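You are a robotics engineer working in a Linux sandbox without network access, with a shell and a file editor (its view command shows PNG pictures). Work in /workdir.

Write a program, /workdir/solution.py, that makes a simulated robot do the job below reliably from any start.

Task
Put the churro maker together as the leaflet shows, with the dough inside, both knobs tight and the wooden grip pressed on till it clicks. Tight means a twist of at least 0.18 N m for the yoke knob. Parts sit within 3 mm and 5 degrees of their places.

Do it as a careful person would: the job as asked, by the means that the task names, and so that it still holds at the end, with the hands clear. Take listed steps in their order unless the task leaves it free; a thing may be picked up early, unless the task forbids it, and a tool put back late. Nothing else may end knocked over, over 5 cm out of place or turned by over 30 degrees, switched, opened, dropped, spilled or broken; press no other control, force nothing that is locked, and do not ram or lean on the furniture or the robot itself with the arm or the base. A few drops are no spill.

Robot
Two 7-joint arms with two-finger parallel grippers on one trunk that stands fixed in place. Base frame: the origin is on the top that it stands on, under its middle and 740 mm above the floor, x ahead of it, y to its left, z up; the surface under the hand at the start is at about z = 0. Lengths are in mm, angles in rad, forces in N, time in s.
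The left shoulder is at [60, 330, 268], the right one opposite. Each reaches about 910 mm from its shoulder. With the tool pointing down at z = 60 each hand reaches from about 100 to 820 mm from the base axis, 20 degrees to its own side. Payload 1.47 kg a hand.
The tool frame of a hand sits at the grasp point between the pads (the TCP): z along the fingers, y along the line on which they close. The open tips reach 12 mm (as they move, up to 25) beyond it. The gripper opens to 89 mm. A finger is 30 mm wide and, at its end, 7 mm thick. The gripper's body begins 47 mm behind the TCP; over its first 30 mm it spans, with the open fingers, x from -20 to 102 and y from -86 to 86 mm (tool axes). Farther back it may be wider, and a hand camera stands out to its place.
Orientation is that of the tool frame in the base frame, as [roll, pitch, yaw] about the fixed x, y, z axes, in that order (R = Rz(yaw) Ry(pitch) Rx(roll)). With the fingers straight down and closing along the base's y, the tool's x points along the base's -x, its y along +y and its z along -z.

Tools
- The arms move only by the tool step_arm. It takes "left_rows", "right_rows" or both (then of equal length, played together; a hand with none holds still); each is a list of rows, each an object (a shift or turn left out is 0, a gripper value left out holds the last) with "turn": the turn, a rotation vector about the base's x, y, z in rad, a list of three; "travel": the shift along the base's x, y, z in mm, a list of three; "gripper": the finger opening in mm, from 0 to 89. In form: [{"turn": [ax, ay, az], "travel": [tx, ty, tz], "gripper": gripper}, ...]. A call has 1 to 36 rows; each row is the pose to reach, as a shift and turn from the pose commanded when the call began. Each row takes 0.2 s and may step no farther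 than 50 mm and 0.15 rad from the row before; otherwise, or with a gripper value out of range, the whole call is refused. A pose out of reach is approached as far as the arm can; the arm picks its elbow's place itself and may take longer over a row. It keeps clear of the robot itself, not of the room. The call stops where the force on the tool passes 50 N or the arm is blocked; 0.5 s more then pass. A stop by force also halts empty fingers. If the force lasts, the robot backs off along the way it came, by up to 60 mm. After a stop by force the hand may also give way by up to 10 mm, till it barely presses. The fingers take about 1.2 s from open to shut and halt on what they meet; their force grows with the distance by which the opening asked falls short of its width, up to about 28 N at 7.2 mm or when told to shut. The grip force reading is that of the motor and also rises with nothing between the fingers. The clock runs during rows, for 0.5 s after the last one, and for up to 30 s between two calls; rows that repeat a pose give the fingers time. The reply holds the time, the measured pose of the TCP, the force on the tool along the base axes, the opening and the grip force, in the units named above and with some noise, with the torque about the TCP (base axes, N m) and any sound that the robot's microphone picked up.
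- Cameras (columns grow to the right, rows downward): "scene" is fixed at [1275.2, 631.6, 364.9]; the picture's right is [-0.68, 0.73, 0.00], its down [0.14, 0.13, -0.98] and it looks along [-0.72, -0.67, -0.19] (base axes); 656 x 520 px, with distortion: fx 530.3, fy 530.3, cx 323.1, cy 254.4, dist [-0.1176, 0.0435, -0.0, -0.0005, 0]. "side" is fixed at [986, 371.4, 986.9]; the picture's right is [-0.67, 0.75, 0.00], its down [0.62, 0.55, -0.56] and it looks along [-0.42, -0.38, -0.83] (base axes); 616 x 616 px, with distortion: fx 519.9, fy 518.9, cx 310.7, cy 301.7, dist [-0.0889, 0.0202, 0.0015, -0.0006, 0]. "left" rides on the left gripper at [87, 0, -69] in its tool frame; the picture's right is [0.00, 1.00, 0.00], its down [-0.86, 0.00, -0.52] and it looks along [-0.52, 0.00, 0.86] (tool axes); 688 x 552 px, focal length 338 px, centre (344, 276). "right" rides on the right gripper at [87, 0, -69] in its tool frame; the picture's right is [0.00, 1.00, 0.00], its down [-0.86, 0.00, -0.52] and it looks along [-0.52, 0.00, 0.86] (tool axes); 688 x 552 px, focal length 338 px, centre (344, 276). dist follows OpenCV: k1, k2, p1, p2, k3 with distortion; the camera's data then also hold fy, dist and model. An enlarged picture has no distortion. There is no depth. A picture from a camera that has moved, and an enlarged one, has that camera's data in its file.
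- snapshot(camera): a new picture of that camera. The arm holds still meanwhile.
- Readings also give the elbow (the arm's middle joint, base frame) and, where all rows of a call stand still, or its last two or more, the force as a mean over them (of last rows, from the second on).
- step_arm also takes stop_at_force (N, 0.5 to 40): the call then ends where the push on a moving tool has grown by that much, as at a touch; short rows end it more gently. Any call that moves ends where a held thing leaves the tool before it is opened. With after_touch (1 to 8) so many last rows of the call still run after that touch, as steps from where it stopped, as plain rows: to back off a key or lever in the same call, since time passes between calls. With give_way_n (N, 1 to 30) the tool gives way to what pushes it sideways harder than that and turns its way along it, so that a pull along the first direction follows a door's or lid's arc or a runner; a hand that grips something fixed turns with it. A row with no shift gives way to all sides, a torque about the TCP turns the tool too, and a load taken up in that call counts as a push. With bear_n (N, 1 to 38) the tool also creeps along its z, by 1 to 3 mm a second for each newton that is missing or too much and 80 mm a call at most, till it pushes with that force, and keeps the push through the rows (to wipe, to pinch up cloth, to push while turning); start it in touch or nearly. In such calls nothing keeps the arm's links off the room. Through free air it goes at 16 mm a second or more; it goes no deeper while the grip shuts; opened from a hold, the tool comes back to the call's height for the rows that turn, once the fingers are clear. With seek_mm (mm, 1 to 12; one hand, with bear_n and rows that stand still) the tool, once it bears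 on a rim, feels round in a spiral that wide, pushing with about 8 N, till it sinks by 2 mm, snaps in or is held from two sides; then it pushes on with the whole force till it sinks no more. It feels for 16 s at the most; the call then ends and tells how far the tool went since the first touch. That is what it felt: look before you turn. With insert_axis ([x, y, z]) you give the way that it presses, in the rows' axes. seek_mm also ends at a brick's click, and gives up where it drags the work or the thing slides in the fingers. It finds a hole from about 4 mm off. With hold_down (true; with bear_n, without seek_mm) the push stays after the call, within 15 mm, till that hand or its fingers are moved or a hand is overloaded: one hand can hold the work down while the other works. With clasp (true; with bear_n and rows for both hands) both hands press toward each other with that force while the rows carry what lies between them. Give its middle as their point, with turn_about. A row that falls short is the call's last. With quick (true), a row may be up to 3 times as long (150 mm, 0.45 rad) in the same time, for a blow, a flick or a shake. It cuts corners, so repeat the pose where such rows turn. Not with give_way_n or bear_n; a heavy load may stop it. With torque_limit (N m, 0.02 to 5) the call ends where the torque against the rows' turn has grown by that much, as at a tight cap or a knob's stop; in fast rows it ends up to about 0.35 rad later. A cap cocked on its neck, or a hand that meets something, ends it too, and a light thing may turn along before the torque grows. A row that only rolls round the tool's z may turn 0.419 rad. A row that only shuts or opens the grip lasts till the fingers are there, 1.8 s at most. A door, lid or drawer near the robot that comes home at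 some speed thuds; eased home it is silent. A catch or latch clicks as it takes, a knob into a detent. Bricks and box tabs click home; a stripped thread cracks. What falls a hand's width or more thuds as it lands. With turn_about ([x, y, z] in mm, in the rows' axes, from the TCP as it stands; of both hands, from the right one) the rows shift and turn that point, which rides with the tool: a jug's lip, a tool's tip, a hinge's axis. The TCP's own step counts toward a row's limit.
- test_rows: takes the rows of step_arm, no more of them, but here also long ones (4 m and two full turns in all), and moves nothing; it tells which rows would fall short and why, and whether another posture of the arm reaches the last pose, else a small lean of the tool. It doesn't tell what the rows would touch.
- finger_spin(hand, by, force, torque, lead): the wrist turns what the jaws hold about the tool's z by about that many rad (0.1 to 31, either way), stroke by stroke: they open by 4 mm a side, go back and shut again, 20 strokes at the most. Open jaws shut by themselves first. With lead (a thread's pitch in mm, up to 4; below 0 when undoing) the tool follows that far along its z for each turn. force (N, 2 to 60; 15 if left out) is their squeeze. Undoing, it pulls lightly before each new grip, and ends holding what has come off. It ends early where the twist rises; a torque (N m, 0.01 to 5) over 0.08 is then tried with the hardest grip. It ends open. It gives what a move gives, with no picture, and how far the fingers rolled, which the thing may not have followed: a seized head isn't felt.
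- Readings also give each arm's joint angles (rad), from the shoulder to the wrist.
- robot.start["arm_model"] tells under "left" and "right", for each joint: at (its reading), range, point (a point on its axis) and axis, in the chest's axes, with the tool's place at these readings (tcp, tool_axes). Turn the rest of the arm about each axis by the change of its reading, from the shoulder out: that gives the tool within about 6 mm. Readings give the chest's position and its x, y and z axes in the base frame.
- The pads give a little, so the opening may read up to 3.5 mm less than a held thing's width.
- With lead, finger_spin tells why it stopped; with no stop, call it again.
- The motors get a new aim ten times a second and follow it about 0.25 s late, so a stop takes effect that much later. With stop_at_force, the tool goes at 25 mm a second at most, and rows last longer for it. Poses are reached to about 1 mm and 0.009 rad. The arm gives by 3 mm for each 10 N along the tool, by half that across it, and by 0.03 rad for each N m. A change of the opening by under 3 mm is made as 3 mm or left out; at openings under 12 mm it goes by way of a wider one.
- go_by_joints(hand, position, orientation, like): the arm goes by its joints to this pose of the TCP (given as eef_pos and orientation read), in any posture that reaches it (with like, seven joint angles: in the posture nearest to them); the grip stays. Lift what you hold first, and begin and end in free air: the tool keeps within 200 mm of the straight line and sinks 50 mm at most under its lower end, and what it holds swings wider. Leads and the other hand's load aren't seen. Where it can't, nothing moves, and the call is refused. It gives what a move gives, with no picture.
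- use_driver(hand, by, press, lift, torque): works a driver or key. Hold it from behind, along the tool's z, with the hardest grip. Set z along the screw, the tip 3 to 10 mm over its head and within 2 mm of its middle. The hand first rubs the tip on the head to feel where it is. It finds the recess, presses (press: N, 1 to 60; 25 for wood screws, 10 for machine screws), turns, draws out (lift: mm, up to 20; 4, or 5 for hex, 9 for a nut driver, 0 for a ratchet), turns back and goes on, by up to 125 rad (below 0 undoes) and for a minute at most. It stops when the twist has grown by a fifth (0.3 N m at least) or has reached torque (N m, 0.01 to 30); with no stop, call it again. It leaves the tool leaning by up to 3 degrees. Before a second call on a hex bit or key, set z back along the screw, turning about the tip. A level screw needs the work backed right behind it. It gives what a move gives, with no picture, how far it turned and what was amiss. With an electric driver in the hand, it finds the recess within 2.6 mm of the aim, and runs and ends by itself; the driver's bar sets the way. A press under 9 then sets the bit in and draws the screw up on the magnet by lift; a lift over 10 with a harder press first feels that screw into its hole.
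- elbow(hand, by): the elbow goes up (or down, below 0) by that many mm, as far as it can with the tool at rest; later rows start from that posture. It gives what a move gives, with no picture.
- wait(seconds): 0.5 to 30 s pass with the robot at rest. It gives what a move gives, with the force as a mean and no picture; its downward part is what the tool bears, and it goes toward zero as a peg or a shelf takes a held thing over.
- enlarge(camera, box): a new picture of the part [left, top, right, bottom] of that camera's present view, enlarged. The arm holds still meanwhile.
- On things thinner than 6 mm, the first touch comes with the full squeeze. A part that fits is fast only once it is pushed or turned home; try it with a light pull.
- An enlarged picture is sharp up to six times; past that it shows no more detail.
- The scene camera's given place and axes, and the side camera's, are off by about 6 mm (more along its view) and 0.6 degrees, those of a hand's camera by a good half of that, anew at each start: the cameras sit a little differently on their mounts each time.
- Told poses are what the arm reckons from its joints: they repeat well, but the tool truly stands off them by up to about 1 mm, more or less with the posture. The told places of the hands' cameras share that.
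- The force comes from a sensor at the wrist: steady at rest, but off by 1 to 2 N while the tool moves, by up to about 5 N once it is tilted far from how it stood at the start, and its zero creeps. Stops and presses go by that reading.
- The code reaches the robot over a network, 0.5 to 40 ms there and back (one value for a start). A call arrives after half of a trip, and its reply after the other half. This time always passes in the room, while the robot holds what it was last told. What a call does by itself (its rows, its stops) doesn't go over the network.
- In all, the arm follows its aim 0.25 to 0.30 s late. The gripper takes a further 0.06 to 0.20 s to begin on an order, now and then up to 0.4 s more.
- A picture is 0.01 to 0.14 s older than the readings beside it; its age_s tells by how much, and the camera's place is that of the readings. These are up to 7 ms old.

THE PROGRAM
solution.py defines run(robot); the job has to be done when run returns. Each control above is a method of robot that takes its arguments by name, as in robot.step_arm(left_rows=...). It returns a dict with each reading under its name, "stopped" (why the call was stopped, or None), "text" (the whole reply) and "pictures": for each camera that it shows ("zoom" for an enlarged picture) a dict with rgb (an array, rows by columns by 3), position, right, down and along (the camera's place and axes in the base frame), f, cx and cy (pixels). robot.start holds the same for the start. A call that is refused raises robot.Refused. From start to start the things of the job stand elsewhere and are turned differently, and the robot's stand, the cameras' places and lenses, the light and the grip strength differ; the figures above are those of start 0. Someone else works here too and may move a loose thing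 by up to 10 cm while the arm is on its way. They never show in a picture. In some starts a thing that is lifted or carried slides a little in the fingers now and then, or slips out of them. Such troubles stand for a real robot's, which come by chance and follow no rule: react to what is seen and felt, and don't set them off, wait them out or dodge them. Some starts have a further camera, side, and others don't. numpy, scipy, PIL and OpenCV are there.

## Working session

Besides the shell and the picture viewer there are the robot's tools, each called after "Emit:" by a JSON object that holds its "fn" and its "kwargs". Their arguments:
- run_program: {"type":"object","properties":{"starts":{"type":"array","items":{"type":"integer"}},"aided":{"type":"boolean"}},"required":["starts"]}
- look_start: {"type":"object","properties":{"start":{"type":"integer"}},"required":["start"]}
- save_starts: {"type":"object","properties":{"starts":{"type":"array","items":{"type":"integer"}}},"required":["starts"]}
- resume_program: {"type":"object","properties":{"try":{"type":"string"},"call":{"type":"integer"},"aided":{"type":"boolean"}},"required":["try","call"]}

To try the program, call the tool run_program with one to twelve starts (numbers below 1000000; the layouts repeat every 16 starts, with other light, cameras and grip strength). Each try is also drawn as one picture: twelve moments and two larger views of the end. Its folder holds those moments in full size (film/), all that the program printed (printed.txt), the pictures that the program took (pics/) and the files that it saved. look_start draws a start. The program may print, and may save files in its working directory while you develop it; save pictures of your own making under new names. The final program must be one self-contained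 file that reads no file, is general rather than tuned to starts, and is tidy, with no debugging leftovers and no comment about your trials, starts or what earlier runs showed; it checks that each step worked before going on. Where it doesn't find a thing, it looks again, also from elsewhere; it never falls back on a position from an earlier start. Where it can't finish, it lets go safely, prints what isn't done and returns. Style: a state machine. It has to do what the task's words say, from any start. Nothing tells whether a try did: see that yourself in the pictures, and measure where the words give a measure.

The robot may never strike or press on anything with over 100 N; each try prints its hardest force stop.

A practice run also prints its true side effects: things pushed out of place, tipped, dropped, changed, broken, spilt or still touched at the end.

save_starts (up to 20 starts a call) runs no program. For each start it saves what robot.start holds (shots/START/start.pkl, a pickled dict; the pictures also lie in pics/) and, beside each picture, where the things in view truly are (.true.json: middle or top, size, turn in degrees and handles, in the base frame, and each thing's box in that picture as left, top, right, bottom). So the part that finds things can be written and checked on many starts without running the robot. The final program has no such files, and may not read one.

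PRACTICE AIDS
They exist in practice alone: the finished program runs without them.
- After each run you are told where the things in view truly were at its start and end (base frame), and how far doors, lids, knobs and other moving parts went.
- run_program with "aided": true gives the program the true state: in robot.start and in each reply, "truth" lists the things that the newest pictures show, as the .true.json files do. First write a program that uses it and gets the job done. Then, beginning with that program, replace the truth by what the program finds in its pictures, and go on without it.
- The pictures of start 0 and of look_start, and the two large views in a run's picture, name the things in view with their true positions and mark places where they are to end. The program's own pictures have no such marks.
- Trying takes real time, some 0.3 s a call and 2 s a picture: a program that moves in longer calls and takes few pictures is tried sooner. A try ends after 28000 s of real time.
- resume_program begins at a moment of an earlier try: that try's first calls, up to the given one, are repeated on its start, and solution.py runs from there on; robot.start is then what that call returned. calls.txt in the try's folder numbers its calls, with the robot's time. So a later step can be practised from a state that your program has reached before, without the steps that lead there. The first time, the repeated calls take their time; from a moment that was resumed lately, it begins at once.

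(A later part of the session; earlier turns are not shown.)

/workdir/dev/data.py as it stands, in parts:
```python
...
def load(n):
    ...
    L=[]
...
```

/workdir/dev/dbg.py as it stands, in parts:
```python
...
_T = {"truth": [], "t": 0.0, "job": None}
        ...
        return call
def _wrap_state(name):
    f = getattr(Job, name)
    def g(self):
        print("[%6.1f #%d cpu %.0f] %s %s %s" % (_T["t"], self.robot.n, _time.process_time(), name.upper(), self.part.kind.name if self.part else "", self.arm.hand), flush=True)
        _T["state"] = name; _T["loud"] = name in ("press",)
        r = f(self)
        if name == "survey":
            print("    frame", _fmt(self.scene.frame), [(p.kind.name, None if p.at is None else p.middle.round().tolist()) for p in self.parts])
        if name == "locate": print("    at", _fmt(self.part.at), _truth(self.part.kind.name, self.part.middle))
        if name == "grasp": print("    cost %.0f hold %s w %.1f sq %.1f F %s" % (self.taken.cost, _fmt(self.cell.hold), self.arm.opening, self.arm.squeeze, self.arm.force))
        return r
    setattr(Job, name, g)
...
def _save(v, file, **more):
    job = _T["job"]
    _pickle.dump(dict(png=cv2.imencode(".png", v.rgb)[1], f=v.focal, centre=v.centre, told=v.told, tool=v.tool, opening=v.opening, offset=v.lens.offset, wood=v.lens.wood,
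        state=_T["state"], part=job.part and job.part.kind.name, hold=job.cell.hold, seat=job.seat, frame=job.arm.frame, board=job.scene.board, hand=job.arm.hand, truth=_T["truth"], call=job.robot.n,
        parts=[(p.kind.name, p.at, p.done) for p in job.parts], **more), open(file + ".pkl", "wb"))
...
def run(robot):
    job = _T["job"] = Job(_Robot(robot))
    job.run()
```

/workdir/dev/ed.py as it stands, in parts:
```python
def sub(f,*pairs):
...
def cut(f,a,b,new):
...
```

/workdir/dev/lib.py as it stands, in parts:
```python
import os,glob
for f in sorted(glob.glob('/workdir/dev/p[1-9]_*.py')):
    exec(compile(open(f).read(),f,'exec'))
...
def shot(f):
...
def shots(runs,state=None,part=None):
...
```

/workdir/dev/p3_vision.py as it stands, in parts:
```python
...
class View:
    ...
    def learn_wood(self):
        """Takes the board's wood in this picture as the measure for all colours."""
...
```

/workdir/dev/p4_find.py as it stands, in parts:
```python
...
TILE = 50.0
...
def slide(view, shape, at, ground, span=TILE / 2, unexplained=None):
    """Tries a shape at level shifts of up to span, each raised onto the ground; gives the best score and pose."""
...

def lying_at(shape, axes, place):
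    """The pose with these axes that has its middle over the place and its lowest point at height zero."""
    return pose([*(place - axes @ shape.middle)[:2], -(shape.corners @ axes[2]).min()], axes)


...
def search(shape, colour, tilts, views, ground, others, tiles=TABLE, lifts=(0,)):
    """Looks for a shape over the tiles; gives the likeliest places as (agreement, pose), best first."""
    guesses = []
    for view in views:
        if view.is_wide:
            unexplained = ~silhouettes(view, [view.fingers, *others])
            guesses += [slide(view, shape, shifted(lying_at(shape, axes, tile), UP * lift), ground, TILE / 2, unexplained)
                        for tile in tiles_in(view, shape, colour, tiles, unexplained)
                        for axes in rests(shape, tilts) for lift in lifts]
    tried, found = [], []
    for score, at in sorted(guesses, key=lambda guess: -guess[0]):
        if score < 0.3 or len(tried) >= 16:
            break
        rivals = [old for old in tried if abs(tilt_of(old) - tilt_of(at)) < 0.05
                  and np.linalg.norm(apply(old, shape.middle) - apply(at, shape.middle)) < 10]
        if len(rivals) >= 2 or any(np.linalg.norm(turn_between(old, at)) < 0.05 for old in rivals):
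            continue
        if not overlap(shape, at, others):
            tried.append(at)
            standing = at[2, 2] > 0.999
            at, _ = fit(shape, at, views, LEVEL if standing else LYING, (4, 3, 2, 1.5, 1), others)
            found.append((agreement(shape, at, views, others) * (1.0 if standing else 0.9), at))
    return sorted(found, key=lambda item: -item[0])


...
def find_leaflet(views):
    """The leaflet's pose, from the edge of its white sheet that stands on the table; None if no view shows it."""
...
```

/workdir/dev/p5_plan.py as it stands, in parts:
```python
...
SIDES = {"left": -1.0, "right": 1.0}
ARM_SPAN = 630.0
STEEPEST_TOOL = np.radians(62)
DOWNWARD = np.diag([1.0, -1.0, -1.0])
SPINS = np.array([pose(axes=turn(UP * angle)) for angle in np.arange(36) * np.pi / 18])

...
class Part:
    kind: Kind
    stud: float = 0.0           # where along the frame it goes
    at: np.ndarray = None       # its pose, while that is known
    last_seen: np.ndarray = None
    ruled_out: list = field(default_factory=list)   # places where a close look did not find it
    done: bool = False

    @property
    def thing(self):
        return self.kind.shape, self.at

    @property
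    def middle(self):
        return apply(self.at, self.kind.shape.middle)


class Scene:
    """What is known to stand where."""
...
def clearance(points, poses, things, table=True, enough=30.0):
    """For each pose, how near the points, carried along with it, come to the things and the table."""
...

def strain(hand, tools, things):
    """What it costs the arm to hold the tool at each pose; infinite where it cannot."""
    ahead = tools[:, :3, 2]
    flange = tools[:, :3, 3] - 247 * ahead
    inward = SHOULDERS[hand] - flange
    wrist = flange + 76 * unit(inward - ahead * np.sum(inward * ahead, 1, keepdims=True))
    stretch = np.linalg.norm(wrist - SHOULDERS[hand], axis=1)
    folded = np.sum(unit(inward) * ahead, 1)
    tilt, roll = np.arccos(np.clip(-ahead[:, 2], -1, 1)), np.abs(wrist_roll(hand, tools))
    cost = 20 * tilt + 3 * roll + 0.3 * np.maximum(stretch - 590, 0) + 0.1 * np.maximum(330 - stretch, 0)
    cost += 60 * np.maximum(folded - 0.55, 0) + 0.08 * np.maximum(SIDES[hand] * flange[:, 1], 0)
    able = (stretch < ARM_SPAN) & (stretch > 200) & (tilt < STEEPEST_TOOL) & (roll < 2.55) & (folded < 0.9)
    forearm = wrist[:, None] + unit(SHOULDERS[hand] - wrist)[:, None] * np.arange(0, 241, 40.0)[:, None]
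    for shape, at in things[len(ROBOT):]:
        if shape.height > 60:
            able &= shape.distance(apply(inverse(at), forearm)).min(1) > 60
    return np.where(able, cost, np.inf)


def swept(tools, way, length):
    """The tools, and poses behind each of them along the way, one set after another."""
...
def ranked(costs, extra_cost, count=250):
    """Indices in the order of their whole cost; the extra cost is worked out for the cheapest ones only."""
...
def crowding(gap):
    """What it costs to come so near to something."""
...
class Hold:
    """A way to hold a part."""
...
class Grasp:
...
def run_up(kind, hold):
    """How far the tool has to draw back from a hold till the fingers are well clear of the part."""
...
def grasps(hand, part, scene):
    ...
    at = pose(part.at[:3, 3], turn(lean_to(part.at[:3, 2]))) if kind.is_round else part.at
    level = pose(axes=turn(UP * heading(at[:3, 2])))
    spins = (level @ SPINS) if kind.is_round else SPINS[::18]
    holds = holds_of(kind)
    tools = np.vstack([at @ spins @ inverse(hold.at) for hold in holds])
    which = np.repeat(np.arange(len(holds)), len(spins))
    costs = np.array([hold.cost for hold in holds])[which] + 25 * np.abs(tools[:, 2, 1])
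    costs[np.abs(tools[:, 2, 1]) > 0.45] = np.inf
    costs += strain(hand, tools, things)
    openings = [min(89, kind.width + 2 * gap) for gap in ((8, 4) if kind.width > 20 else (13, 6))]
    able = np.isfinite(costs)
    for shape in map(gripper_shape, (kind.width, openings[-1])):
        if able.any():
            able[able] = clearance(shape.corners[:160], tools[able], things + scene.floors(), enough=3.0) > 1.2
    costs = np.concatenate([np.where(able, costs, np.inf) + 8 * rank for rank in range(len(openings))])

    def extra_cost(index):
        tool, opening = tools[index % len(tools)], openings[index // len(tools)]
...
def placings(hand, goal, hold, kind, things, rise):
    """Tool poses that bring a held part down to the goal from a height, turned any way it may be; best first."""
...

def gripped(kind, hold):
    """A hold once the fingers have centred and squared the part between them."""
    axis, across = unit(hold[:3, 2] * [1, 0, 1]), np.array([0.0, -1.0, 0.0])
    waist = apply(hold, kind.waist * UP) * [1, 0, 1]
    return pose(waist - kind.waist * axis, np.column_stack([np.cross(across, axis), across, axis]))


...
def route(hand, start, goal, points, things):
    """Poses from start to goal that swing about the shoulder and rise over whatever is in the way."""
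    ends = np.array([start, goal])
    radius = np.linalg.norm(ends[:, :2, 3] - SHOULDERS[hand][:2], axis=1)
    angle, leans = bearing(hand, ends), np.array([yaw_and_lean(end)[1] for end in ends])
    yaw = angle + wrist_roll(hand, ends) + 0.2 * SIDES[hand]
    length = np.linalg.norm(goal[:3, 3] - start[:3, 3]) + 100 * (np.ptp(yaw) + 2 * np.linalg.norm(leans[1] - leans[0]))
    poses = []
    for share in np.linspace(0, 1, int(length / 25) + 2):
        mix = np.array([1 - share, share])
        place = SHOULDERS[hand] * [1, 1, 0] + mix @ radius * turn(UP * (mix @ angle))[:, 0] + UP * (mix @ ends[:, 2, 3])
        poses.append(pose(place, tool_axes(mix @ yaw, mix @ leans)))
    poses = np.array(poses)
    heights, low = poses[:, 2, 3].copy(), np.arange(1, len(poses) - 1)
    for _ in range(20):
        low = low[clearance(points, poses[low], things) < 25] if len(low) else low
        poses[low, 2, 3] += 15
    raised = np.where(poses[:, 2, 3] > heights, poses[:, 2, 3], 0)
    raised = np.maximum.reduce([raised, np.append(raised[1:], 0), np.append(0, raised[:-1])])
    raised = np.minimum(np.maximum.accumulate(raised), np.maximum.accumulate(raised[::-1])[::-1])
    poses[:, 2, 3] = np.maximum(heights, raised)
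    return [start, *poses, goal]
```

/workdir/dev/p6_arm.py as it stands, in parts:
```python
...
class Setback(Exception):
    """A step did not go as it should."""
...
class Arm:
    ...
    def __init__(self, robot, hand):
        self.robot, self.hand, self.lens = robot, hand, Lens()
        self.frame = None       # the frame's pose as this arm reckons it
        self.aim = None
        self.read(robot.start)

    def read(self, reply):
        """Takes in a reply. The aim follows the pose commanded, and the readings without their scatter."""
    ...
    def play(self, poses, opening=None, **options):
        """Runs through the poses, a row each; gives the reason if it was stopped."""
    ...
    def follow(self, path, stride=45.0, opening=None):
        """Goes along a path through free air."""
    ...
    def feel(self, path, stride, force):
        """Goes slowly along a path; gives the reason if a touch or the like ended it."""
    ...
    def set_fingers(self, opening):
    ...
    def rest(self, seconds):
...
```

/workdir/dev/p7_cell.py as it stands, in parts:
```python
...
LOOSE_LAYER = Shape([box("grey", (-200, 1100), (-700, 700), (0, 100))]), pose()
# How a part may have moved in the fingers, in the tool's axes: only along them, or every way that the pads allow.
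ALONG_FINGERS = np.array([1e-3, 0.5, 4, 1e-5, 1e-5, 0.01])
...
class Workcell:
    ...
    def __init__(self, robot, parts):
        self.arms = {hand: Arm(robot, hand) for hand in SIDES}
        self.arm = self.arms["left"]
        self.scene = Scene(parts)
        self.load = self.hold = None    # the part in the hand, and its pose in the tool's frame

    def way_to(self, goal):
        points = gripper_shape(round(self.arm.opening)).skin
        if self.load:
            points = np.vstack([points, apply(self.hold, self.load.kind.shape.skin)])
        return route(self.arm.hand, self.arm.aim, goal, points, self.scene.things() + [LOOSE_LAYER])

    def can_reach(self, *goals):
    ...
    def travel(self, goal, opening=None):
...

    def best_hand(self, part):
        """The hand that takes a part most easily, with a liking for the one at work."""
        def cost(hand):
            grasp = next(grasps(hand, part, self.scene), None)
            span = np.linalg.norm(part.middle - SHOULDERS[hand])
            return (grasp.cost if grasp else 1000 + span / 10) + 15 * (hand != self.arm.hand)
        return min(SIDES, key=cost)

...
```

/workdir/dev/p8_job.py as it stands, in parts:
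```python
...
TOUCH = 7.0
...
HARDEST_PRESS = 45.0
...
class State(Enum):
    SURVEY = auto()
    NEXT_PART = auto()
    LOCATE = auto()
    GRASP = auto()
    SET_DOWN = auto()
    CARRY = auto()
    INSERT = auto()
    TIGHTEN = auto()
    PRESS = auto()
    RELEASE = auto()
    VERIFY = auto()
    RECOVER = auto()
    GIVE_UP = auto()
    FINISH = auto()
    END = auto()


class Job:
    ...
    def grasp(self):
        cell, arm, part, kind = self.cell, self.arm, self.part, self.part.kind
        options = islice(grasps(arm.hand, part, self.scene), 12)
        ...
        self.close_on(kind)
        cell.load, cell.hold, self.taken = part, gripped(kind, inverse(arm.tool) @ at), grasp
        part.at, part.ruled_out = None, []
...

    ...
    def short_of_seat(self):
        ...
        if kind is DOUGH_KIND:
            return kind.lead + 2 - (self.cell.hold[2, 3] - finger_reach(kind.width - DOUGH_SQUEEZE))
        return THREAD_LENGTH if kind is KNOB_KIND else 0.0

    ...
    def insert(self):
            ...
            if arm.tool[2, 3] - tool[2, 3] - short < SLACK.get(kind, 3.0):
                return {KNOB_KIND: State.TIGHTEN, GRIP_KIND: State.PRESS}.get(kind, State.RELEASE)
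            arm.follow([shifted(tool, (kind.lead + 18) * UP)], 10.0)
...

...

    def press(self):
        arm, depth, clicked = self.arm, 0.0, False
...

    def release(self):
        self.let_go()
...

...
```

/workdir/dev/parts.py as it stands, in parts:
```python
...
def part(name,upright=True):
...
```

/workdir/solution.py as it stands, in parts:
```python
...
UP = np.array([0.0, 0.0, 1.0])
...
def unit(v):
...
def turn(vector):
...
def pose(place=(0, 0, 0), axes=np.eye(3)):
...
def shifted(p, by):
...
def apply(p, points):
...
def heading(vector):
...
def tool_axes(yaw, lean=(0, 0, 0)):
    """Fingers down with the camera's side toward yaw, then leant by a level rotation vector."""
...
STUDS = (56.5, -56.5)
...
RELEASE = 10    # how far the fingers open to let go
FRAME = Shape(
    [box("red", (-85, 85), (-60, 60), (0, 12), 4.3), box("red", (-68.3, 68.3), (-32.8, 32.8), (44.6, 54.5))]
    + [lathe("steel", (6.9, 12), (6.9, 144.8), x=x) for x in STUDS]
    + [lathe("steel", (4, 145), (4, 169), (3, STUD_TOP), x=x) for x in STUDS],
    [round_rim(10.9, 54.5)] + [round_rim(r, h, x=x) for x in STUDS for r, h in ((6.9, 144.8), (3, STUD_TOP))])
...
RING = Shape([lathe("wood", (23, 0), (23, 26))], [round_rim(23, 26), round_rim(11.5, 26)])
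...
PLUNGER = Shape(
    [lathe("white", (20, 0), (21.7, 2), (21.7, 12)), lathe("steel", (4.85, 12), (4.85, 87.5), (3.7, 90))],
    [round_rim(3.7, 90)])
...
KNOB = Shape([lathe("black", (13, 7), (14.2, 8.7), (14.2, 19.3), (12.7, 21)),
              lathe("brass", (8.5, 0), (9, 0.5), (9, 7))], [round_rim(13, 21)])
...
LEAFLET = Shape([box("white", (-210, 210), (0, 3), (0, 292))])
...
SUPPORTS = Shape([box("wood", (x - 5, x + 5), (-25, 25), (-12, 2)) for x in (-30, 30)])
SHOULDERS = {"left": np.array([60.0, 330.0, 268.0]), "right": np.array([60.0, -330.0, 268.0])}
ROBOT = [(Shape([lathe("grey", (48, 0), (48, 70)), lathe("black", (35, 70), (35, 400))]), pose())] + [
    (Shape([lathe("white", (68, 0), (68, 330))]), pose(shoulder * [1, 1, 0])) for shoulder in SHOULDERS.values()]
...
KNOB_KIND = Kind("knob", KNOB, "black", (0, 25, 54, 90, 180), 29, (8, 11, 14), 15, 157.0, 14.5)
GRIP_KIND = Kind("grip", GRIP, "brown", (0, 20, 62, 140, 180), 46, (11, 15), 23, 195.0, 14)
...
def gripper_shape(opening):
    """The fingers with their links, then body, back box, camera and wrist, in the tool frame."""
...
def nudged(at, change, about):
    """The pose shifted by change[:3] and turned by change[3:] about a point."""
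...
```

```bash
cd /workdir/dev; cat > x.py <<'E'
from ed import *
import re
# load and hold belong to the arm
for f in ('p7_cell.py','p8_job.py','dbg.py'):
    p='/workdir/dev/'+f; s=open(p).read()
    if f=='p7_cell.py':
        s=s.replace("        self.load = self.hold = None    # the part in the hand, and its pose in the tool's frame\n","")
        s=s.replace('self.load','self.arm.load').replace('self.hold','self.arm.hold')
    else:
        s=s.replace('self.cell.hold','self.arm.hold').replace('job.cell.hold','job.arm.hold').replace('cell.hold','arm.hold').replace('cell.load','arm.load')
    open(p,'w').write(s)
sub('p6_arm.py',"        self.aim = None\n","        self.load = self.hold = None    # the part in the hand, and its pose in the tool's frame\n        self.aim = None\n")
sub('p5_plan.py',
'def strain(hand, tools, things):\n    """What it costs the arm to hold the tool at each pose; infinite where it cannot."""\n    ahead = tools[:, :3, 2]\n    flange = tools[:, :3, 3] - 247 * ahead\n    inward = SHOULDERS[hand] - flange\n    wrist = flange + 76 * unit(inward - ahead * np.sum(inward * ahead, 1, keepdims=True))\n',
'''def wrist_of(hand, tools):
    """Where the flange and the wrist stand for each pose of the tool."""
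    ahead = tools[:, :3, 2]
    flange = tools[:, :3, 3] - 247 * ahead
    inward = SHOULDERS[hand] - flange
    return flange, flange + 76 * unit(inward - ahead * np.sum(inward * ahead, 1, keepdims=True))


def strain(hand, tools, things, steepest=STEEPEST_TOOL):
    """What it costs the arm to hold the tool at each pose; infinite where it cannot."""
    ahead, (flange, wrist) = tools[:, :3, 2], wrist_of(hand, tools)
''',
'folded = np.sum(unit(inward) * ahead, 1)','folded = np.sum(unit(SHOULDERS[hand] - flange) * ahead, 1)',
'(tilt < STEEPEST_TOOL) & (roll','(tilt < steepest) & (roll',
'    costs += strain(hand, tools, things)\n    openings',
'''    befores = tools @ np.array([pose(-run_up(kind, hold.at) * UP) for hold in holds])[which]
    costs += np.maximum(strain(hand, tools, things), strain(hand, befores, things))
    openings''',
'def gripped(kind, hold):','''def rod_holds(hand, rod, things):
    """Level tool poses that take the plunger's rod from a side of the frame, with their costs; best first."""
    tools = []
    for side, swing in product((1, -1), (0, 0.15, -0.15, 0.3, -0.3)):
        ahead = turn(UP * swing) @ rod[:3, 1] * side
        tools.append(pose(rod[:3, 3] - 10 * ahead, tool_axes(heading(ahead), np.pi / 2 * np.cross(ahead, UP))))
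    tools, fingers = np.array(tools), gripper_shape(ROD_OPENING).skin
    costs = np.maximum(*(strain(hand, tools @ pose(-back * UP), things, np.pi) for back in (0, ROD_RUN_UP)))
    costs += 30 * np.sum(unit(SHOULDERS[hand] - rod[:3, 3]) * tools[:, :3, 2], 1)

    def extra_cost(index):
        way = swept(tools[index][None], -tools[index][:3, 2], ROD_RUN_UP)
        return float(crowding(clearance(fingers, way, things, enough=15.0).min()))

    return ((total, tools[index]) for total, index in ranked(costs, extra_cost))


def gripped(kind, hold):''',
'STEEPEST_TOOL = np.radians(62)\n','STEEPEST_TOOL = np.radians(62)\nROD_OPENING, ROD_RUN_UP = 28, 130.0\n',
'''        poses[low, 2, 3] += 15
''','''        poses[low, 2, 3] += 15
''',
'''    poses[:, 2, 3] = np.maximum(heights, raised)
''','''    poses[:, 2, 3] = np.maximum(heights, raised)
    inward = SHOULDERS[hand] - wrist_of(hand, poses)[1]
    poses[:, :2, 3] += unit(inward[:, :2]) * np.maximum(np.linalg.norm(inward, axis=1) - ARM_SPAN, 0)[:, None]
''')
sub('p7_cell.py',
'''    def way_to(self, goal):''','''    @property
    def other_arm(self):
        return next(arm for arm in self.arms.values() if arm is not self.arm)

    def way_to(self, goal):''',
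'''    def best_hand(self, part):''','''    def rod_holds(self, hand):
        """The ways for a hand to hold the plunger's rod, between the yoke and the grip's place."""
        things = self.scene.fixtures + [part.thing for part in self.scene.parts if part.done and part.kind is KNOB_KIND]
        return rod_holds(hand, self.arm.frame @ pose(ROD_HOLD * UP), things)

    def best_hand(self, part):''',
'''            return (grasp.cost if grasp else 1000 + span / 10) + 15 * (hand != self.arm.hand)
''','''            total = (grasp.cost if grasp else 1000 + span / 10) + 15 * (hand != self.arm.hand)
            if part.kind is GRIP_KIND:
                total -= next(self.rod_holds(hand), [300])[0]
            return total
''',
'# How a part may have','ROD_HOLD = 175.0    # the height in the frame at which the plunger\'s rod has room for the fingers\n# How a part may have')
sub('p8_job.py','    TIGHTEN = auto()\n','    TIGHTEN = auto()\n    STEADY = auto()\n',
'GRIP_KIND: State.PRESS}','GRIP_KIND: State.STEADY}',
'''        tools = placings(arm.hand, goal, arm.hold, kind, self.scene.things(), rise)
''','''        things = self.scene.things()
        if kind is GRIP_KIND:
            things += [(gripper_shape(ROD_OPENING), tool) for _, tool in islice(cell.rod_holds(cell.other_arm.hand), 1)]
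        tools = placings(arm.hand, goal, arm.hold, kind, things, rise)
''')
cut('p8_job.py','    def press(self):','    def release(self):','''    def steady(self):
        """The other hand takes the plunger's rod, so that the dough does not bear the press."""
        cell = self.cell
        tools = [tool for _, tool in cell.rod_holds(cell.other_arm.hand)]
        cell.arm = helper = cell.other_arm
        try:
            helper.rest(0.5)
            tool = next((tool for tool in tools if cell.can_reach(tool @ pose(-ROD_RUN_UP * UP), tool)), None)
            if tool is None:
                raise Setback("the other hand cannot get at the rod")
            cell.travel(tool @ pose(-ROD_RUN_UP * UP), ROD_OPENING)
            helper.follow([tool @ pose(-45 * UP)], 15.0)
            helper.follow([tool @ pose(-40 * UP)], 5.0)
            if helper.feel([tool], 4.0, TOUCH):
                raise Setback("the fingers met something on their way to the rod")
            helper.set_fingers(0)
        finally:
            cell.arm = cell.other_arm
        return State.PRESS

    def press(self):
        arm, helper, clicked = self.arm, self.cell.other_arm, False
        starts = arm.aim, helper.aim
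        for step in range(30):
            mover, way = ((helper, 1.5 * UP), (arm, -2.5 * UP))[step % 2]
            stopped = mover.play([shifted(mover.aim, way / 2), shifted(mover.aim, way)])
            print("   ", mover.hand, mover.reply["left_eef_pos"], mover.reply["left_ft_force"], mover.reply["right_eef_pos"], mover.reply["right_ft_force"], mover.reply["left_orientation"])
            clicked = "snap" in mover.reply["text"]
            if stopped or clicked or abs(mover.force[2]) > HARDEST_PRESS:
                break
        arm.set_fingers(GRIP_KIND.width + RELEASE)
        helper.rest(0.5)
        helper.set_fingers(ROD_OPENING)
        helper.follow([helper.aim @ pose(-ROD_RUN_UP * UP)], 15.0)
        if not clicked:
            raise Setback("the grip does not click")
        return State.RELEASE

''')
sub('p4_find.py','''            tried.append(at)
            standing = at[2, 2] > 0.999
''','''            tried.append(at)
            standing = at[2, 2] > 0.999
            if not standing:
                at = swivel(view, shape, at)
''',
'''            guesses += [slide(view, shape, shifted(lying_at(shape, axes, tile), UP * lift), ground, TILE / 2, unexplained)
''','''            guesses += [(*slide(view, shape, shifted(lying_at(shape, axes, tile), UP * lift), ground, TILE / 2,
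                                unexplained), view)
''',
'for score, at in sorted(guesses, key','for score, at, view in sorted(guesses, key',
'def lying_at(shape','''def swivel(view, shape, at):
    """The pose that agrees best with the view, of those turned a little about the vertical from this one."""
    middle = apply(at, shape.middle)
    return max((slide(view, shape, nudged(at, np.append(np.zeros(5), angle), middle), flat, 12.0)
                for angle in np.linspace(-0.28, 0.28, 9)), key=lambda guess: guess[0])[1]


def lying_at(shape''')
sub('dbg.py','''        _T["state"] = name; _T["loud"] = name in ("press",)
''','''        _T["state"] = name; _T["loud"] = name in ("steady",)
        _dump(self, name)
''',
'def _wrap_state(name):','''_FIX = dict(FRAME=FRAME, LEAFLET=LEAFLET, RING=RING, SUPPORTS=SUPPORTS)
def _dump(job, name):
    sc = job.scene; ix = lambda p: None if p is None else job.parts.index(p)
    _pickle.dump(dict(state=name, hand=job.arm.hand, part=ix(job.part), seat=job.seat, board=sc.board, frame=sc.frame, rest=job.taken and job.taken.hold.rest,
        fixtures=[(n, at) for s, at in sc.fixtures for n in _FIX if _FIX[n] is s], parts=[(p.at, p.last_seen, p.done) for p in job.parts],
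        arms={h: (a.lens.offset, a.lens.wood, a.frame, ix(a.load), a.hold) for h, a in job.cell.arms.items()}), open("state_%04d.pkl" % (job.robot.n + _T.get("n0", 0)), "wb"))
def _restore(job, d):
    sc = job.scene; px = lambda i: None if i is None else job.parts[i]
    job.cell.arm = job.cell.arms[d["hand"]]; job.part = px(d["part"]); job.seat = d["seat"]; sc.board, sc.frame = d["board"], d["frame"]
    job.taken = Grasp(0, None, Hold(0, None, d["rest"]), 0, 0)
    sc.fixtures = [*ROBOT] + [(_FIX[n], at) for n, at in d["fixtures"]]
    for p, v in zip(job.parts, d["parts"]): p.at, p.last_seen, p.done = v
    for h, v in d["arms"].items():
        a = job.cell.arms[h]; a.lens.offset, a.lens.wood, a.frame, i, a.hold = v; a.load = px(i)
    job.survey = lambda: State[d["state"].upper()]
_RESUME = None
def _wrap_state(name):''',
'''    job.run()''','''    if _RESUME:
        import base64
        _restore(job, _pickle.loads(base64.b64decode(_RESUME[1]))); job.robot.n = _RESUME[0]
    job.run()''')
sub('dbg.py','(job.robot.n + _T.get("n0", 0))','job.robot.n')
E
python3 x.py
cat > resume.py <<'E'
# resume.py RUN CALL [extra.py]: builds solution.py so that it goes on from that moment
import sys,glob,os,base64,subprocess
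from lib import *
run,call=sys.argv[1],int(sys.argv[2]); d=glob.glob('/workdir/runs/'+run+'*')[0]; f=d+'/state_%04d.pkl'%call
if os.path.exists(f): st=pickle.load(open(f,'rb'))
else:
    S=[s for s in map(lambda f:pickle.load(open(f,'rb')),sorted(glob.glob(d+'/shot_*.pkl')))]; nxt=[s for s in S if s['call']>call][0]
    V=[s['view'] for s in islice(shots([run],['survey']),3)]; L=find_leaflet(V)
    arms={h:(np.eye(4),None,None,None,None) for h in SIDES}
    for s in S:
        if s['call']<=call: arms[s['hand']]=(s['offset'],s['wood'],s['frame'],None,None); last=s
    st=dict(state='next_part',hand=last['hand'],part=None,seat=None,board=nxt['board'],frame=arms['right'][2],rest=None,fixtures=[('FRAME',arms['right'][2]),('LEAFLET',L)],
        parts=[(a,None if a is None else a[:3,3],dn) for n,a,dn in nxt['parts']],arms=arms)
open('res.py','w').write('_RESUME = (%d, %r)\n'%(call,base64.b64encode(pickle.dumps(st))))
print(st['state'],st['hand'],st['part']); subprocess.run(['./build.sh','res.py',*sys.argv[3:]])
E
export OMP_NUM_THREADS=1; python3 resume.py 018_start52 223; cat > x.py <<'E'
from lib import *
S=[shot('/workdir/runs/018_start53/shot_%04d.pkl'%n) for n in (166,169,175,176,179,180)]
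V=[s['view'] for s in S]
sc=Scene([]); sc.board=S[0]['board']; sc.frame=S[0]['frame']
r=search(PLUNGER,'white',(102,),V[2:],sc.ground,[],np.array([[318,-252,14.]]))
print([(round(s,2),apply(a,PLUNGER.middle).round(1),a[:3,2].round(2)) for s,a in r])
V=[s['view'] for s in islice(shots(['018_start52'],['survey']),3)]; L=find_leaflet(V)
for x in (510,460):
  fr=pose([x,-55,12])
  th=[*ROBOT,(FRAME,fr),(LEAFLET,L)]+[(KNOB,fr@pose([s,0,157])) for s in STUDS]
  for h in SIDES: print(h,[(round(c),t[:3,2].round(2).tolist(),t[2,0].round()) for c,t in rod_holds(h,fr@pose(175*UP),th)])
E
python3 x.py
```

```text
[(np.float64(0.72), array([ 322.7, -251.3,   11.6]), array([ 0.16, -0.96, -0.25])), (np.float64(0.72), array([ 322.8, -251.3,   11.8]), array([ 0.16, -0.96, -0.24])), (np.float64(0.72), array([ 322.8, -251.3,   11.8]), array([ 0.16, -0.96, -0.24]))]Traceback (most recent call last):
  File "/workdir/dev/resume.py", line 8, in <module>
    V=[s['view'] for s in islice(shots([run],['survey']),3)]; L=find_leaflet(V)
                                                                ~~~~~~~~~~~~^^^
  File "/workdir/dev/p4_find.py", line 179, in find_leaflet
    white = cv2.morphologyEx(np.uint8((view.match("white") > 0.5) & shown), cv2.MORPH_OPEN, np.ones((3, 3)))
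                                       ~~~~~~~~~~^^^^^^^^^
  File "/workdir/dev/p3_vision.py", line 68, in match
    tint = (self.log - self.lens.wood) @ TINT_CHANNELS.T
            ~~~~~~~~~^~~~~~~~~~~~~~~~
TypeError: unsupported operand type(s) for -: 'float' and 'NoneType'
Traceback (most recent call last):
  File "/workdir/dev/x.py", line 7, in <module>
    V=[s['view'] for s in islice(shots(['018_start52'],['survey']),3)]; L=find_leaflet(V)
                                                                          ~~~~~~~~~~~~^^^
  File "/workdir/dev/p4_find.py", line 179, in find_leaflet
    white = cv2.morphologyEx(np.uint8((view.match("white") > 0.5) & shown), cv2.MORPH_OPEN, np.ones((3, 3)))
                                       ~~~~~~~~~~^^^^^^^^^
  File "/workdir/dev/p3_vision.py", line 68, in match
    tint = (self.log - self.lens.wood) @ TINT_CHANNELS.T
            ~~~~~~~~~^~~~~~~~~~~~~~~~
TypeError: unsupported operand type(s) for -: 'float' and 'NoneType'
```

```bash
cd /workdir/dev; export OMP_NUM_THREADS=1; sed -i "s/V=\[s\['view'\] for s in islice(shots(\[run\],\['survey'\]),3)\]; L=find_leaflet(V)/V=[s['view'] for s in islice(shots([run],['survey']),3)]; [v.learn_wood() for v in V]; L=find_leaflet(V)/" resume.py; python3 resume.py 018_start52 223; cat > x.py <<'E'
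from lib import *
V=[s['view'] for s in islice(shots(['018_start52'],['survey']),3)]; [v.learn_wood() for v in V]; L=find_leaflet(V)
for x in (510,460):
  fr=pose([x,-55,12])
  th=[*ROBOT,(FRAME,fr),(LEAFLET,L)]+[(KNOB,fr@pose([s,0,157])) for s in STUDS]
  for h in SIDES: print(h,[(round(c),t[:3,2].round(2).tolist(),float(t[2,0].round())) for c,t in rod_holds(h,fr@pose(175*UP),th)])
E
python3 x.py
```

```text
1773 ../solution.py
next_part left None
left [(13, [0.15, -0.99, -0.0], 1.0), (15, [0.0, -1.0, -0.0], 1.0), (20, [-0.15, -0.99, -0.0], 1.0), (25, [0.3, -0.96, -0.0], 1.0), (35, [-0.3, -0.96, -0.0], 1.0)]
right [(16, [0.15, 0.99, -0.0], 1.0), (20, [0.0, 1.0, -0.0], 1.0), (28, [0.3, 0.96, -0.0], 1.0)]
left [(14, [0.0, -1.0, -0.0], 1.0), (16, [0.15, -0.99, -0.0], 1.0), (18, [-0.15, -0.99, -0.0], 1.0), (29, [0.3, -0.96, -0.0], 1.0), (33, [-0.3, -0.96, -0.0], 1.0)]
right [(19, [0.0, 1.0, -0.0], 1.0), (19, [0.15, 0.99, -0.0], 1.0), (23, [-0.15, 0.99, -0.0], 1.0), (31, [0.3, 0.96, -0.0], 1.0)]
```

Emit:
{"fn": "resume_program", "kwargs": {"try": "018_start52", "call": 223, "aided": true}}

```text
start 52: the program ran to its end; ended at 764 s after 46 calls; force stops 0; side effects: none; picture: runs/019_start52/film.png
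truly, at the start (base frame, mm): star nozzle middle [456.0, -212.0, 20.0], turned 27.0 degrees; dough barrel middle [776.0, 18.0, 55.0], turned 165.0 degrees; roll of dough middle [537.0, 83.0, 41.0], turned 110.0 degrees; plunger middle [550.0, -180.0, 57.0], turned 8.0 degrees; yoke bar middle [310.0, 50.0, 30.0], turned 180.0 degrees; yoke knob middle [175.0, -129.0, 23.0], turned -32.0 degrees; yoke knob middle [175.0, -77.0, 23.0], turned 3.0 degrees; plunger grip middle [256.0, -88.0, 29.0], turned 84.0 degrees; churro maker frame middle [510.0, -55.0, 98.0], turned 180.0 degrees; churro work board middle [510.0, -25.0, 19.0], turned 180.0 degrees
truly, at the end (base frame, mm): star nozzle middle [511.0, -54.0, 68.0], turned -15.0 degrees; dough barrel middle [511.0, -53.0, 115.0], turned 175.0 degrees; roll of dough middle [512.0, -53.0, 101.0], turned 95.0 degrees; plunger middle [511.0, -54.0, 175.0], turned -23.0 degrees; yoke bar middle [510.0, -54.0, 163.0], turned 179.0 degrees; yoke knob middle [566.0, -55.0, 180.0], turned -10.0 degrees; yoke knob middle [454.0, -55.0, 180.0], turned -5.0 degrees; plunger grip middle [511.0, -54.0, 223.0], turned 52.0 degrees; churro maker frame middle [510.0, -55.0, 98.0], turned 180.0 degrees; churro work board middle [510.0, -25.0, 19.0], turned 180.0 degrees; leaflet middle [815.0, -322.0, 133.0], turned -175.0 degrees
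fit_004 plunger 0.84 [511.2 -54.  130. ] tilt 0.0 yaw 0 | in tool [ -0.5  -1.2 143.7] tilt 0.1 yaw -60 | true err [ 0.2  1.  -0. ] tilt 0
    #244 step_arm p [511.3, -53.5, 241.0] F [-0.8, -0.6, 1.4] T [0.05, -0.16, -0.01] w 45.4 sq 27.3 []
[ 726.2 #244 cpu 7] STEADY grip left
    #245 wait p [238.1, -532.7, 329.9] F [0.8, -0.9, 0.6] T [0.14, 0.11, -0.02] w 89.0 sq 0.0 []
    #247 step_arm p [489.0, -193.3, 186.8] F [1.2, -0.9, 0.6] T [-0.08, -0.03, 0.17] w 27.5 sq 0.1 []
    #248 step_arm p [502.3, -109.0, 186.9] F [1.2, -1.0, 0.6] T [-0.08, -0.03, 0.17] w 27.5 sq 0.1 []
    #249 step_arm p [502.6, -104.7, 186.8] F [1.2, -0.8, 0.6] T [-0.09, -0.03, 0.17] w 27.5 sq 0.1 []
    #250 step_arm p [509.6, -64.4, 187.0] F [1.2, -1.0, 0.7] T [-0.1, -0.03, 0.17] w 27.5 sq 0.2 []
    #251 step_arm p [509.6, -64.4, 186.8] F [1.3, -0.7, 0.6] T [-0.09, -0.04, 0.18] w 9.6 sq 27.7 []
[ 740.3 #251 cpu 7] PRESS grip left
    right [511.3, -53.4, 241.2] [-1.0, -0.5, 2.3] [509.6, -64.4, 187.8] [1.4, -0.7, -1.0] [-3.142, -0.002, -1.046]
    left [511.1, -53.5, 240.5] [-0.1, -0.2, 5.0] [509.5, -64.4, 187.2] [1.3, -1.1, -3.8] [-3.14, -0.005, -1.045]
    right [511.5, -53.7, 241.9] [-2.2, -0.5, 8.2] [509.3, -64.9, 188.3] [2.3, -0.7, -7.6] [-3.141, -0.005, -1.045]
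    left [511.8, -53.7, 241.7] [-1.9, -0.4, 10.6] [509.5, -64.8, 188.2] [2.4, -0.4, -9.7] [-3.14, -0.007, -1.045]
    right [511.9, -53.7, 242.4] [-2.0, -0.8, 11.8] [509.5, -64.8, 189.1] [2.2, -0.4, -11.1] [-3.14, -0.009, -1.045]
    left [512.0, -54.1, 241.8] [-3.3, 0.0, 15.3] [509.5, -65.0, 188.6] [4.0, -0.8, -14.8] [-3.141, -0.009, -1.047]
    right [512.0, -54.1, 242.1] [-3.9, -0.4, 15.5] [509.5, -65.0, 188.9] [4.5, -0.4, -16.2] [-3.141, -0.009, -1.047]
    left [512.2, -54.6, 241.8] [-3.7, -0.3, 18.8] [509.7, -65.1, 188.3] [4.8, -0.2, -18.4] [-3.142, -0.012, -1.047]
    right [511.8, -54.6, 242.2] [-4.7, -0.2, 18.8] [509.2, -65.1, 188.8] [5.4, 0.4, -20.2] [3.142, -0.014, -1.047]
    #261 step_arm p [511.4, -54.7, 239.1] F [-4.6, -0.1, 19.5] T [0.0, -0.06, 0.0] w 45.4 sq 27.0 ['heard: snap']
    left [511.4, -54.7, 239.1] [-4.6, -0.1, 19.5] [509.4, -65.3, 188.7] [5.8, 0.4, -20.0] [3.142, -0.014, -1.047]
[ 756.5 #265 cpu 7] RELEASE grip left
[ 759.4 #267 cpu 7] VERIFY grip left
    fit_005 grip 0.85 [512.1 -54.5 207. ] tilt 0.0 yaw 3 | in tool [ 1.6 -0.7 56.5] tilt 0.1 yaw -63 | true err [ 1.1 -0.5  0.5] tilt 0
[ 759.4 #268 cpu 7] NEXT_PART grip left
[ 759.4 #268 cpu 7] FINISH  left
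The churro maker is put together.
```

View /workdir/runs/019_start52/film.png

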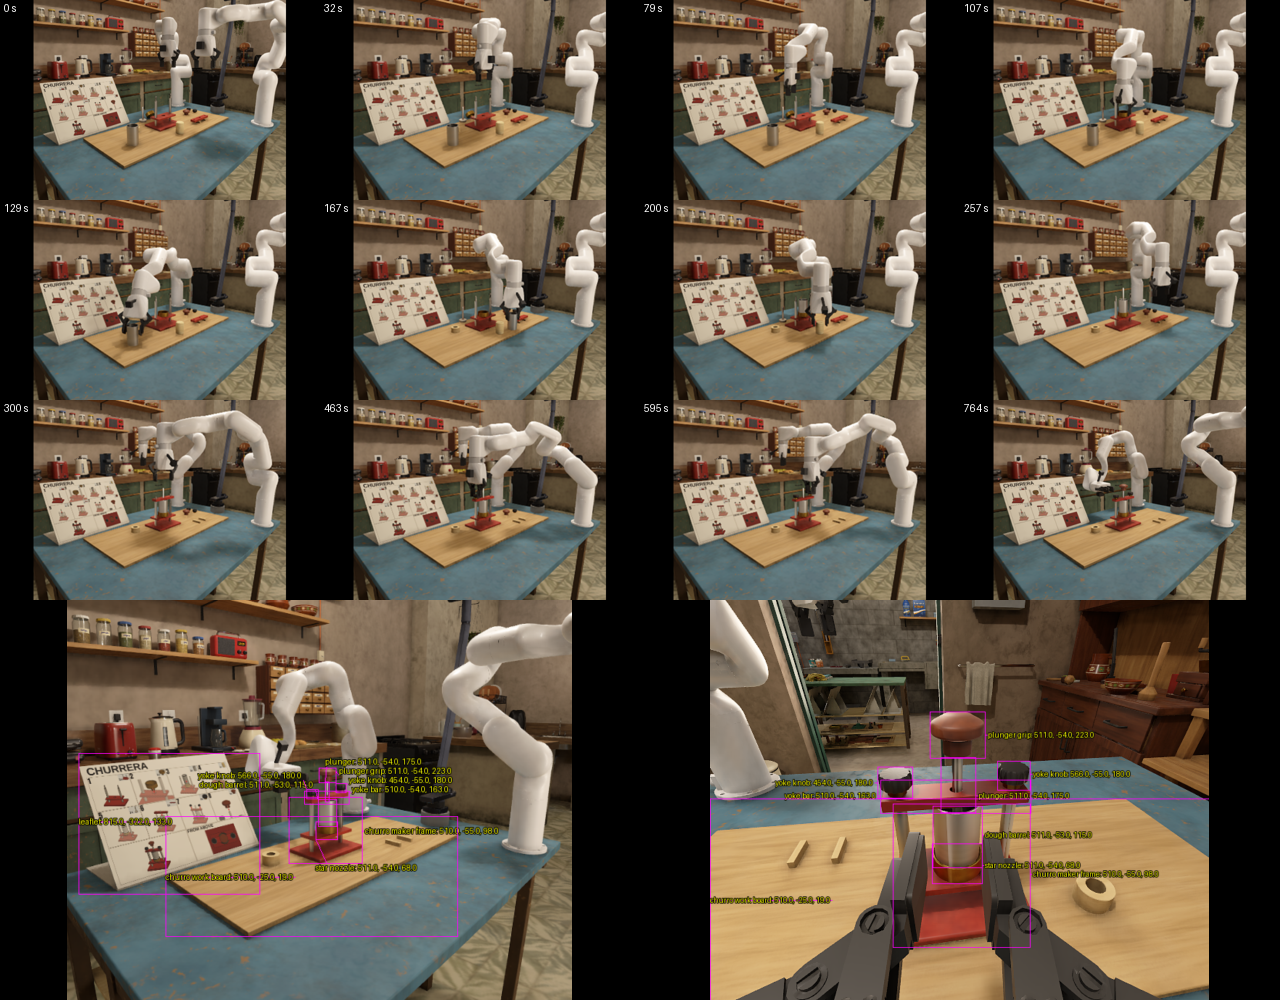

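```bash
cd /workdir
head -12 runs/019_start52/printed.txt | cut -c1-200; ls runs/019_start52/film
```

```text
[   0.0 #223 cpu 1] NEXT_PART  left
[   0.0 #223 cpu 1] LOCATE grip left
    search grip [(0.91, [257.0, -88.0, 28.0], 0), (0.74, [255.0, -88.0, 30.0], 16), (0.68, [255.0, -88.0, 31.0], 15)]
    at [256.5 -88.   12. ] tilt 0.0 yaw -1  | true err [ 0.5  0.  -0.5] tilt 0
[ 703.2 #231 cpu 6] GRASP grip left
    fit_001 grip 0.90 [256.3 -88.2  12. ] tilt 0.0 yaw -1 | in tool [ 0.4  0.1 70.7] tilt 0.2 yaw -71 | true err [ 0.3 -0.2 -0.5] tilt 0
    #236 step_arm p [256.0, -88.1, 46.3] F [-0.6, -0.3, 0.1] T [0.03, -0.1, -0.01] w 62.1 sq 0.2 []
    cost 7 hold [ 0.3  0.  34.4] tilt 0.0 yaw 0 w 45.4 sq 26.7 F [-0.8 -0.6 -0.6]
[ 716.8 #238 cpu 7] CARRY grip left
[ 721.0 #240 cpu 7] INSERT grip left
    fit_002 grip 0.81 [510.6 -55.1 238.7] tilt 0.1 yaw -60 | in tool [ 0.3 -0.  35. ] tilt 0.0 yaw -0 | true err [ 0.6 -0.1 -0.8] tilt 1
    fit_003 grip 0.82 [511.1 -55.9 239.3] tilt 1.7 yaw -60 | in tool [ 1.3 -0.1 34.5] tilt 1.5 yaw -0 | true err [ 0.9 -0.5 -0.3] tilt 1
00_0s.png
01_32s.png
02_79s.png
03_107s.png
04_129s.png
05_167s.png
06_200s.png
07_257s.png
08_300s.png
09_463s.png
10_595s.png
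11_764s.png
```

```bash
cd /workdir; python3 - <<'E'
import json,glob
for s in range(16):
    T={}
    for f in glob.glob(f'shots/{s}/**/*.true.json',recursive=True):
        d=json.load(open(f)); 
        for t in (d if isinstance(d,list) else d.get('things',d.get('truth',[]))): T[t['name']]=t
    print(s,[(k[:7],T[k]['centre'][:2],T[k].get('yaw')) for k in T if k in('leaflet','churro maker frame','plunger grip')], sorted(set(T)-{'star nozzle','dough barrel','roll of dough','plunger','yoke bar','yoke knob','plunger grip','churro maker frame','churro work board','leaflet'}))
E
grep -h "fingers rolled\|finger_spin" runs/018_start5[28]/printed.txt | cut -c1-260
```

```text
0 [('plunger', [132.0, 9.0], 175.0), ('churro ', [510.0, -55.0], -180.0), ('leaflet', [771.0, -320.0], -178.0)] []
1 [('plunger', [180.0, -135.0], 1.0), ('churro ', [510.0, -55.0], -180.0)] []
2 [('plunger', [165.0, -146.0], -169.0), ('churro ', [510.0, -55.0], -180.0)] []
3 [('plunger', [196.0, -138.0], 171.0), ('churro ', [510.0, -55.0], -180.0), ('leaflet', [797.0, -321.0], -179.0)] []
4 [('plunger', [256.0, -88.0], 84.0), ('churro ', [510.0, -55.0], -180.0)] []
5 [('plunger', [121.0, -72.0], 99.0), ('churro ', [510.0, -55.0], 180.0)] []
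6 [('plunger', [363.0, -43.0], -104.0), ('churro ', [510.0, -55.0], -180.0), ('leaflet', [749.0, -330.0], 179.0)] []
7 [('plunger', [360.0, -14.0], -139.0), ('churro ', [510.0, -55.0], -180.0)] []
8 [('plunger', [102.0, -12.0], -13.0), ('churro ', [460.0, -55.0], -180.0), ('leaflet', [716.0, -319.0], -180.0)] []
9 [('plunger', [162.0, 1.0], 4.0), ('churro ', [510.0, -55.0], -180.0)] []
10 [('plunger', [181.0, -100.0], 148.0), ('churro ', [510.0, -55.0], -180.0)] []
11 [('plunger', [272.0, -136.0], -160.0), ('churro ', [510.0, -55.0], -180.0)] []
12 [('plunger', [258.0, -42.0], 131.0), ('churro ', [460.0, -55.0], -180.0), ('leaflet', [669.0, -328.0], 178.0)] []
13 [('plunger', [194.0, -168.0], 157.0), ('churro ', [510.0, -55.0], -180.0)] []
14 [('plunger', [131.0, -92.0], -80.0), ('churro ', [460.0, -55.0], -180.0), ('leaflet', [630.0, -333.0], 177.0)] []
15 [('plunger', [160.0, -101.0], 119.0), ('churro ', [510.0, -55.0], -180.0), ('leaflet', [777.0, -320.0], -175.0)] []
    #191 finger_spin p [565.9, -54.7, 205.5] F [-0.3, 0.5, 0.1] T [-0.08, -0.06, 0.0] w 41.9 sq 0.2 ['fingers rolled: 18.151']
    #192 finger_spin p [566.1, -54.3, 202.3] F [-0.3, -0.3, 0.0] T [0.03, -0.06, 0.0] w 41.3 sq 0.1 ['fingers rolled: 15.533']
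    #193 finger_spin p [566.7, -54.6, 201.7] F [-0.1, -0.1, 0.4] T [0.0, -0.02, -0.01] w 41.3 sq 0.2 ['fingers rolled: 4.59', 'stopped: the twist at the wrist rose to the torque asked for']
    #218 finger_spin p [454.3, -54.5, 206.0] F [-0.9, -0.5, 0.3] T [0.07, -0.15, -0.01] w 41.9 sq 0.1 ['fingers rolled: 17.977']
    #219 finger_spin p [454.6, -54.2, 203.4] F [-1.2, -0.1, 0.4] T [0.0, -0.18, -0.01] w 41.3 sq 0.1 ['fingers rolled: 15.708']
    #220 finger_spin p [454.6, -54.4, 202.9] F [-0.8, -0.6, 0.1] T [0.08, -0.13, 0.0] w 41.3 sq 0.0 ['fingers rolled: 4.294', 'stopped: the twist at the wrist rose to the torque asked for']
    #190 finger_spin p [565.1, -54.7, 206.6] F [-0.1, 0.4, 0.1] T [-0.07, -0.02, 0.0] w 42.4 sq 0.1 ['fingers rolled: 17.977']
    #191 finger_spin p [566.4, -55.0, 205.7] F [-0.1, 0.1, 0.2] T [-0.02, -0.01, 0.0] w 41.3 sq 0.1 ['fingers rolled: 15.708']
    #192 finger_spin p [565.5, -54.7, 205.0] F [-0.1, 0.2, 0.2] T [-0.04, 0.0, 0.0] w 41.3 sq 0.0 ['fingers rolled: 4.102', 'stopped: the twist at the wrist rose to the torque asked for']
    #236 finger_spin p [453.6, -55.2, 207.2] F [-0.1, 0.2, -0.1] T [-0.05, -0.01, 0.01] w 43.2 sq 0.0 ['fingers rolled: 18.151']
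    #237 finger_spin p [452.9, -54.6, 205.7] F [-0.7, 0.0, 0.2] T [-0.01, -0.09, 0.01] w 42.1 sq 0.0 ['fingers rolled: 15.708']
    #238 finger_spin p [453.6, -54.7, 205.8] F [-0.1, 0.5, -0.1] T [-0.09, -0.01, 0.01] w 41.3 sq 0.1 ['fingers rolled: 3.84', 'stopped: the twist at the wrist rose to the torque asked for']
```

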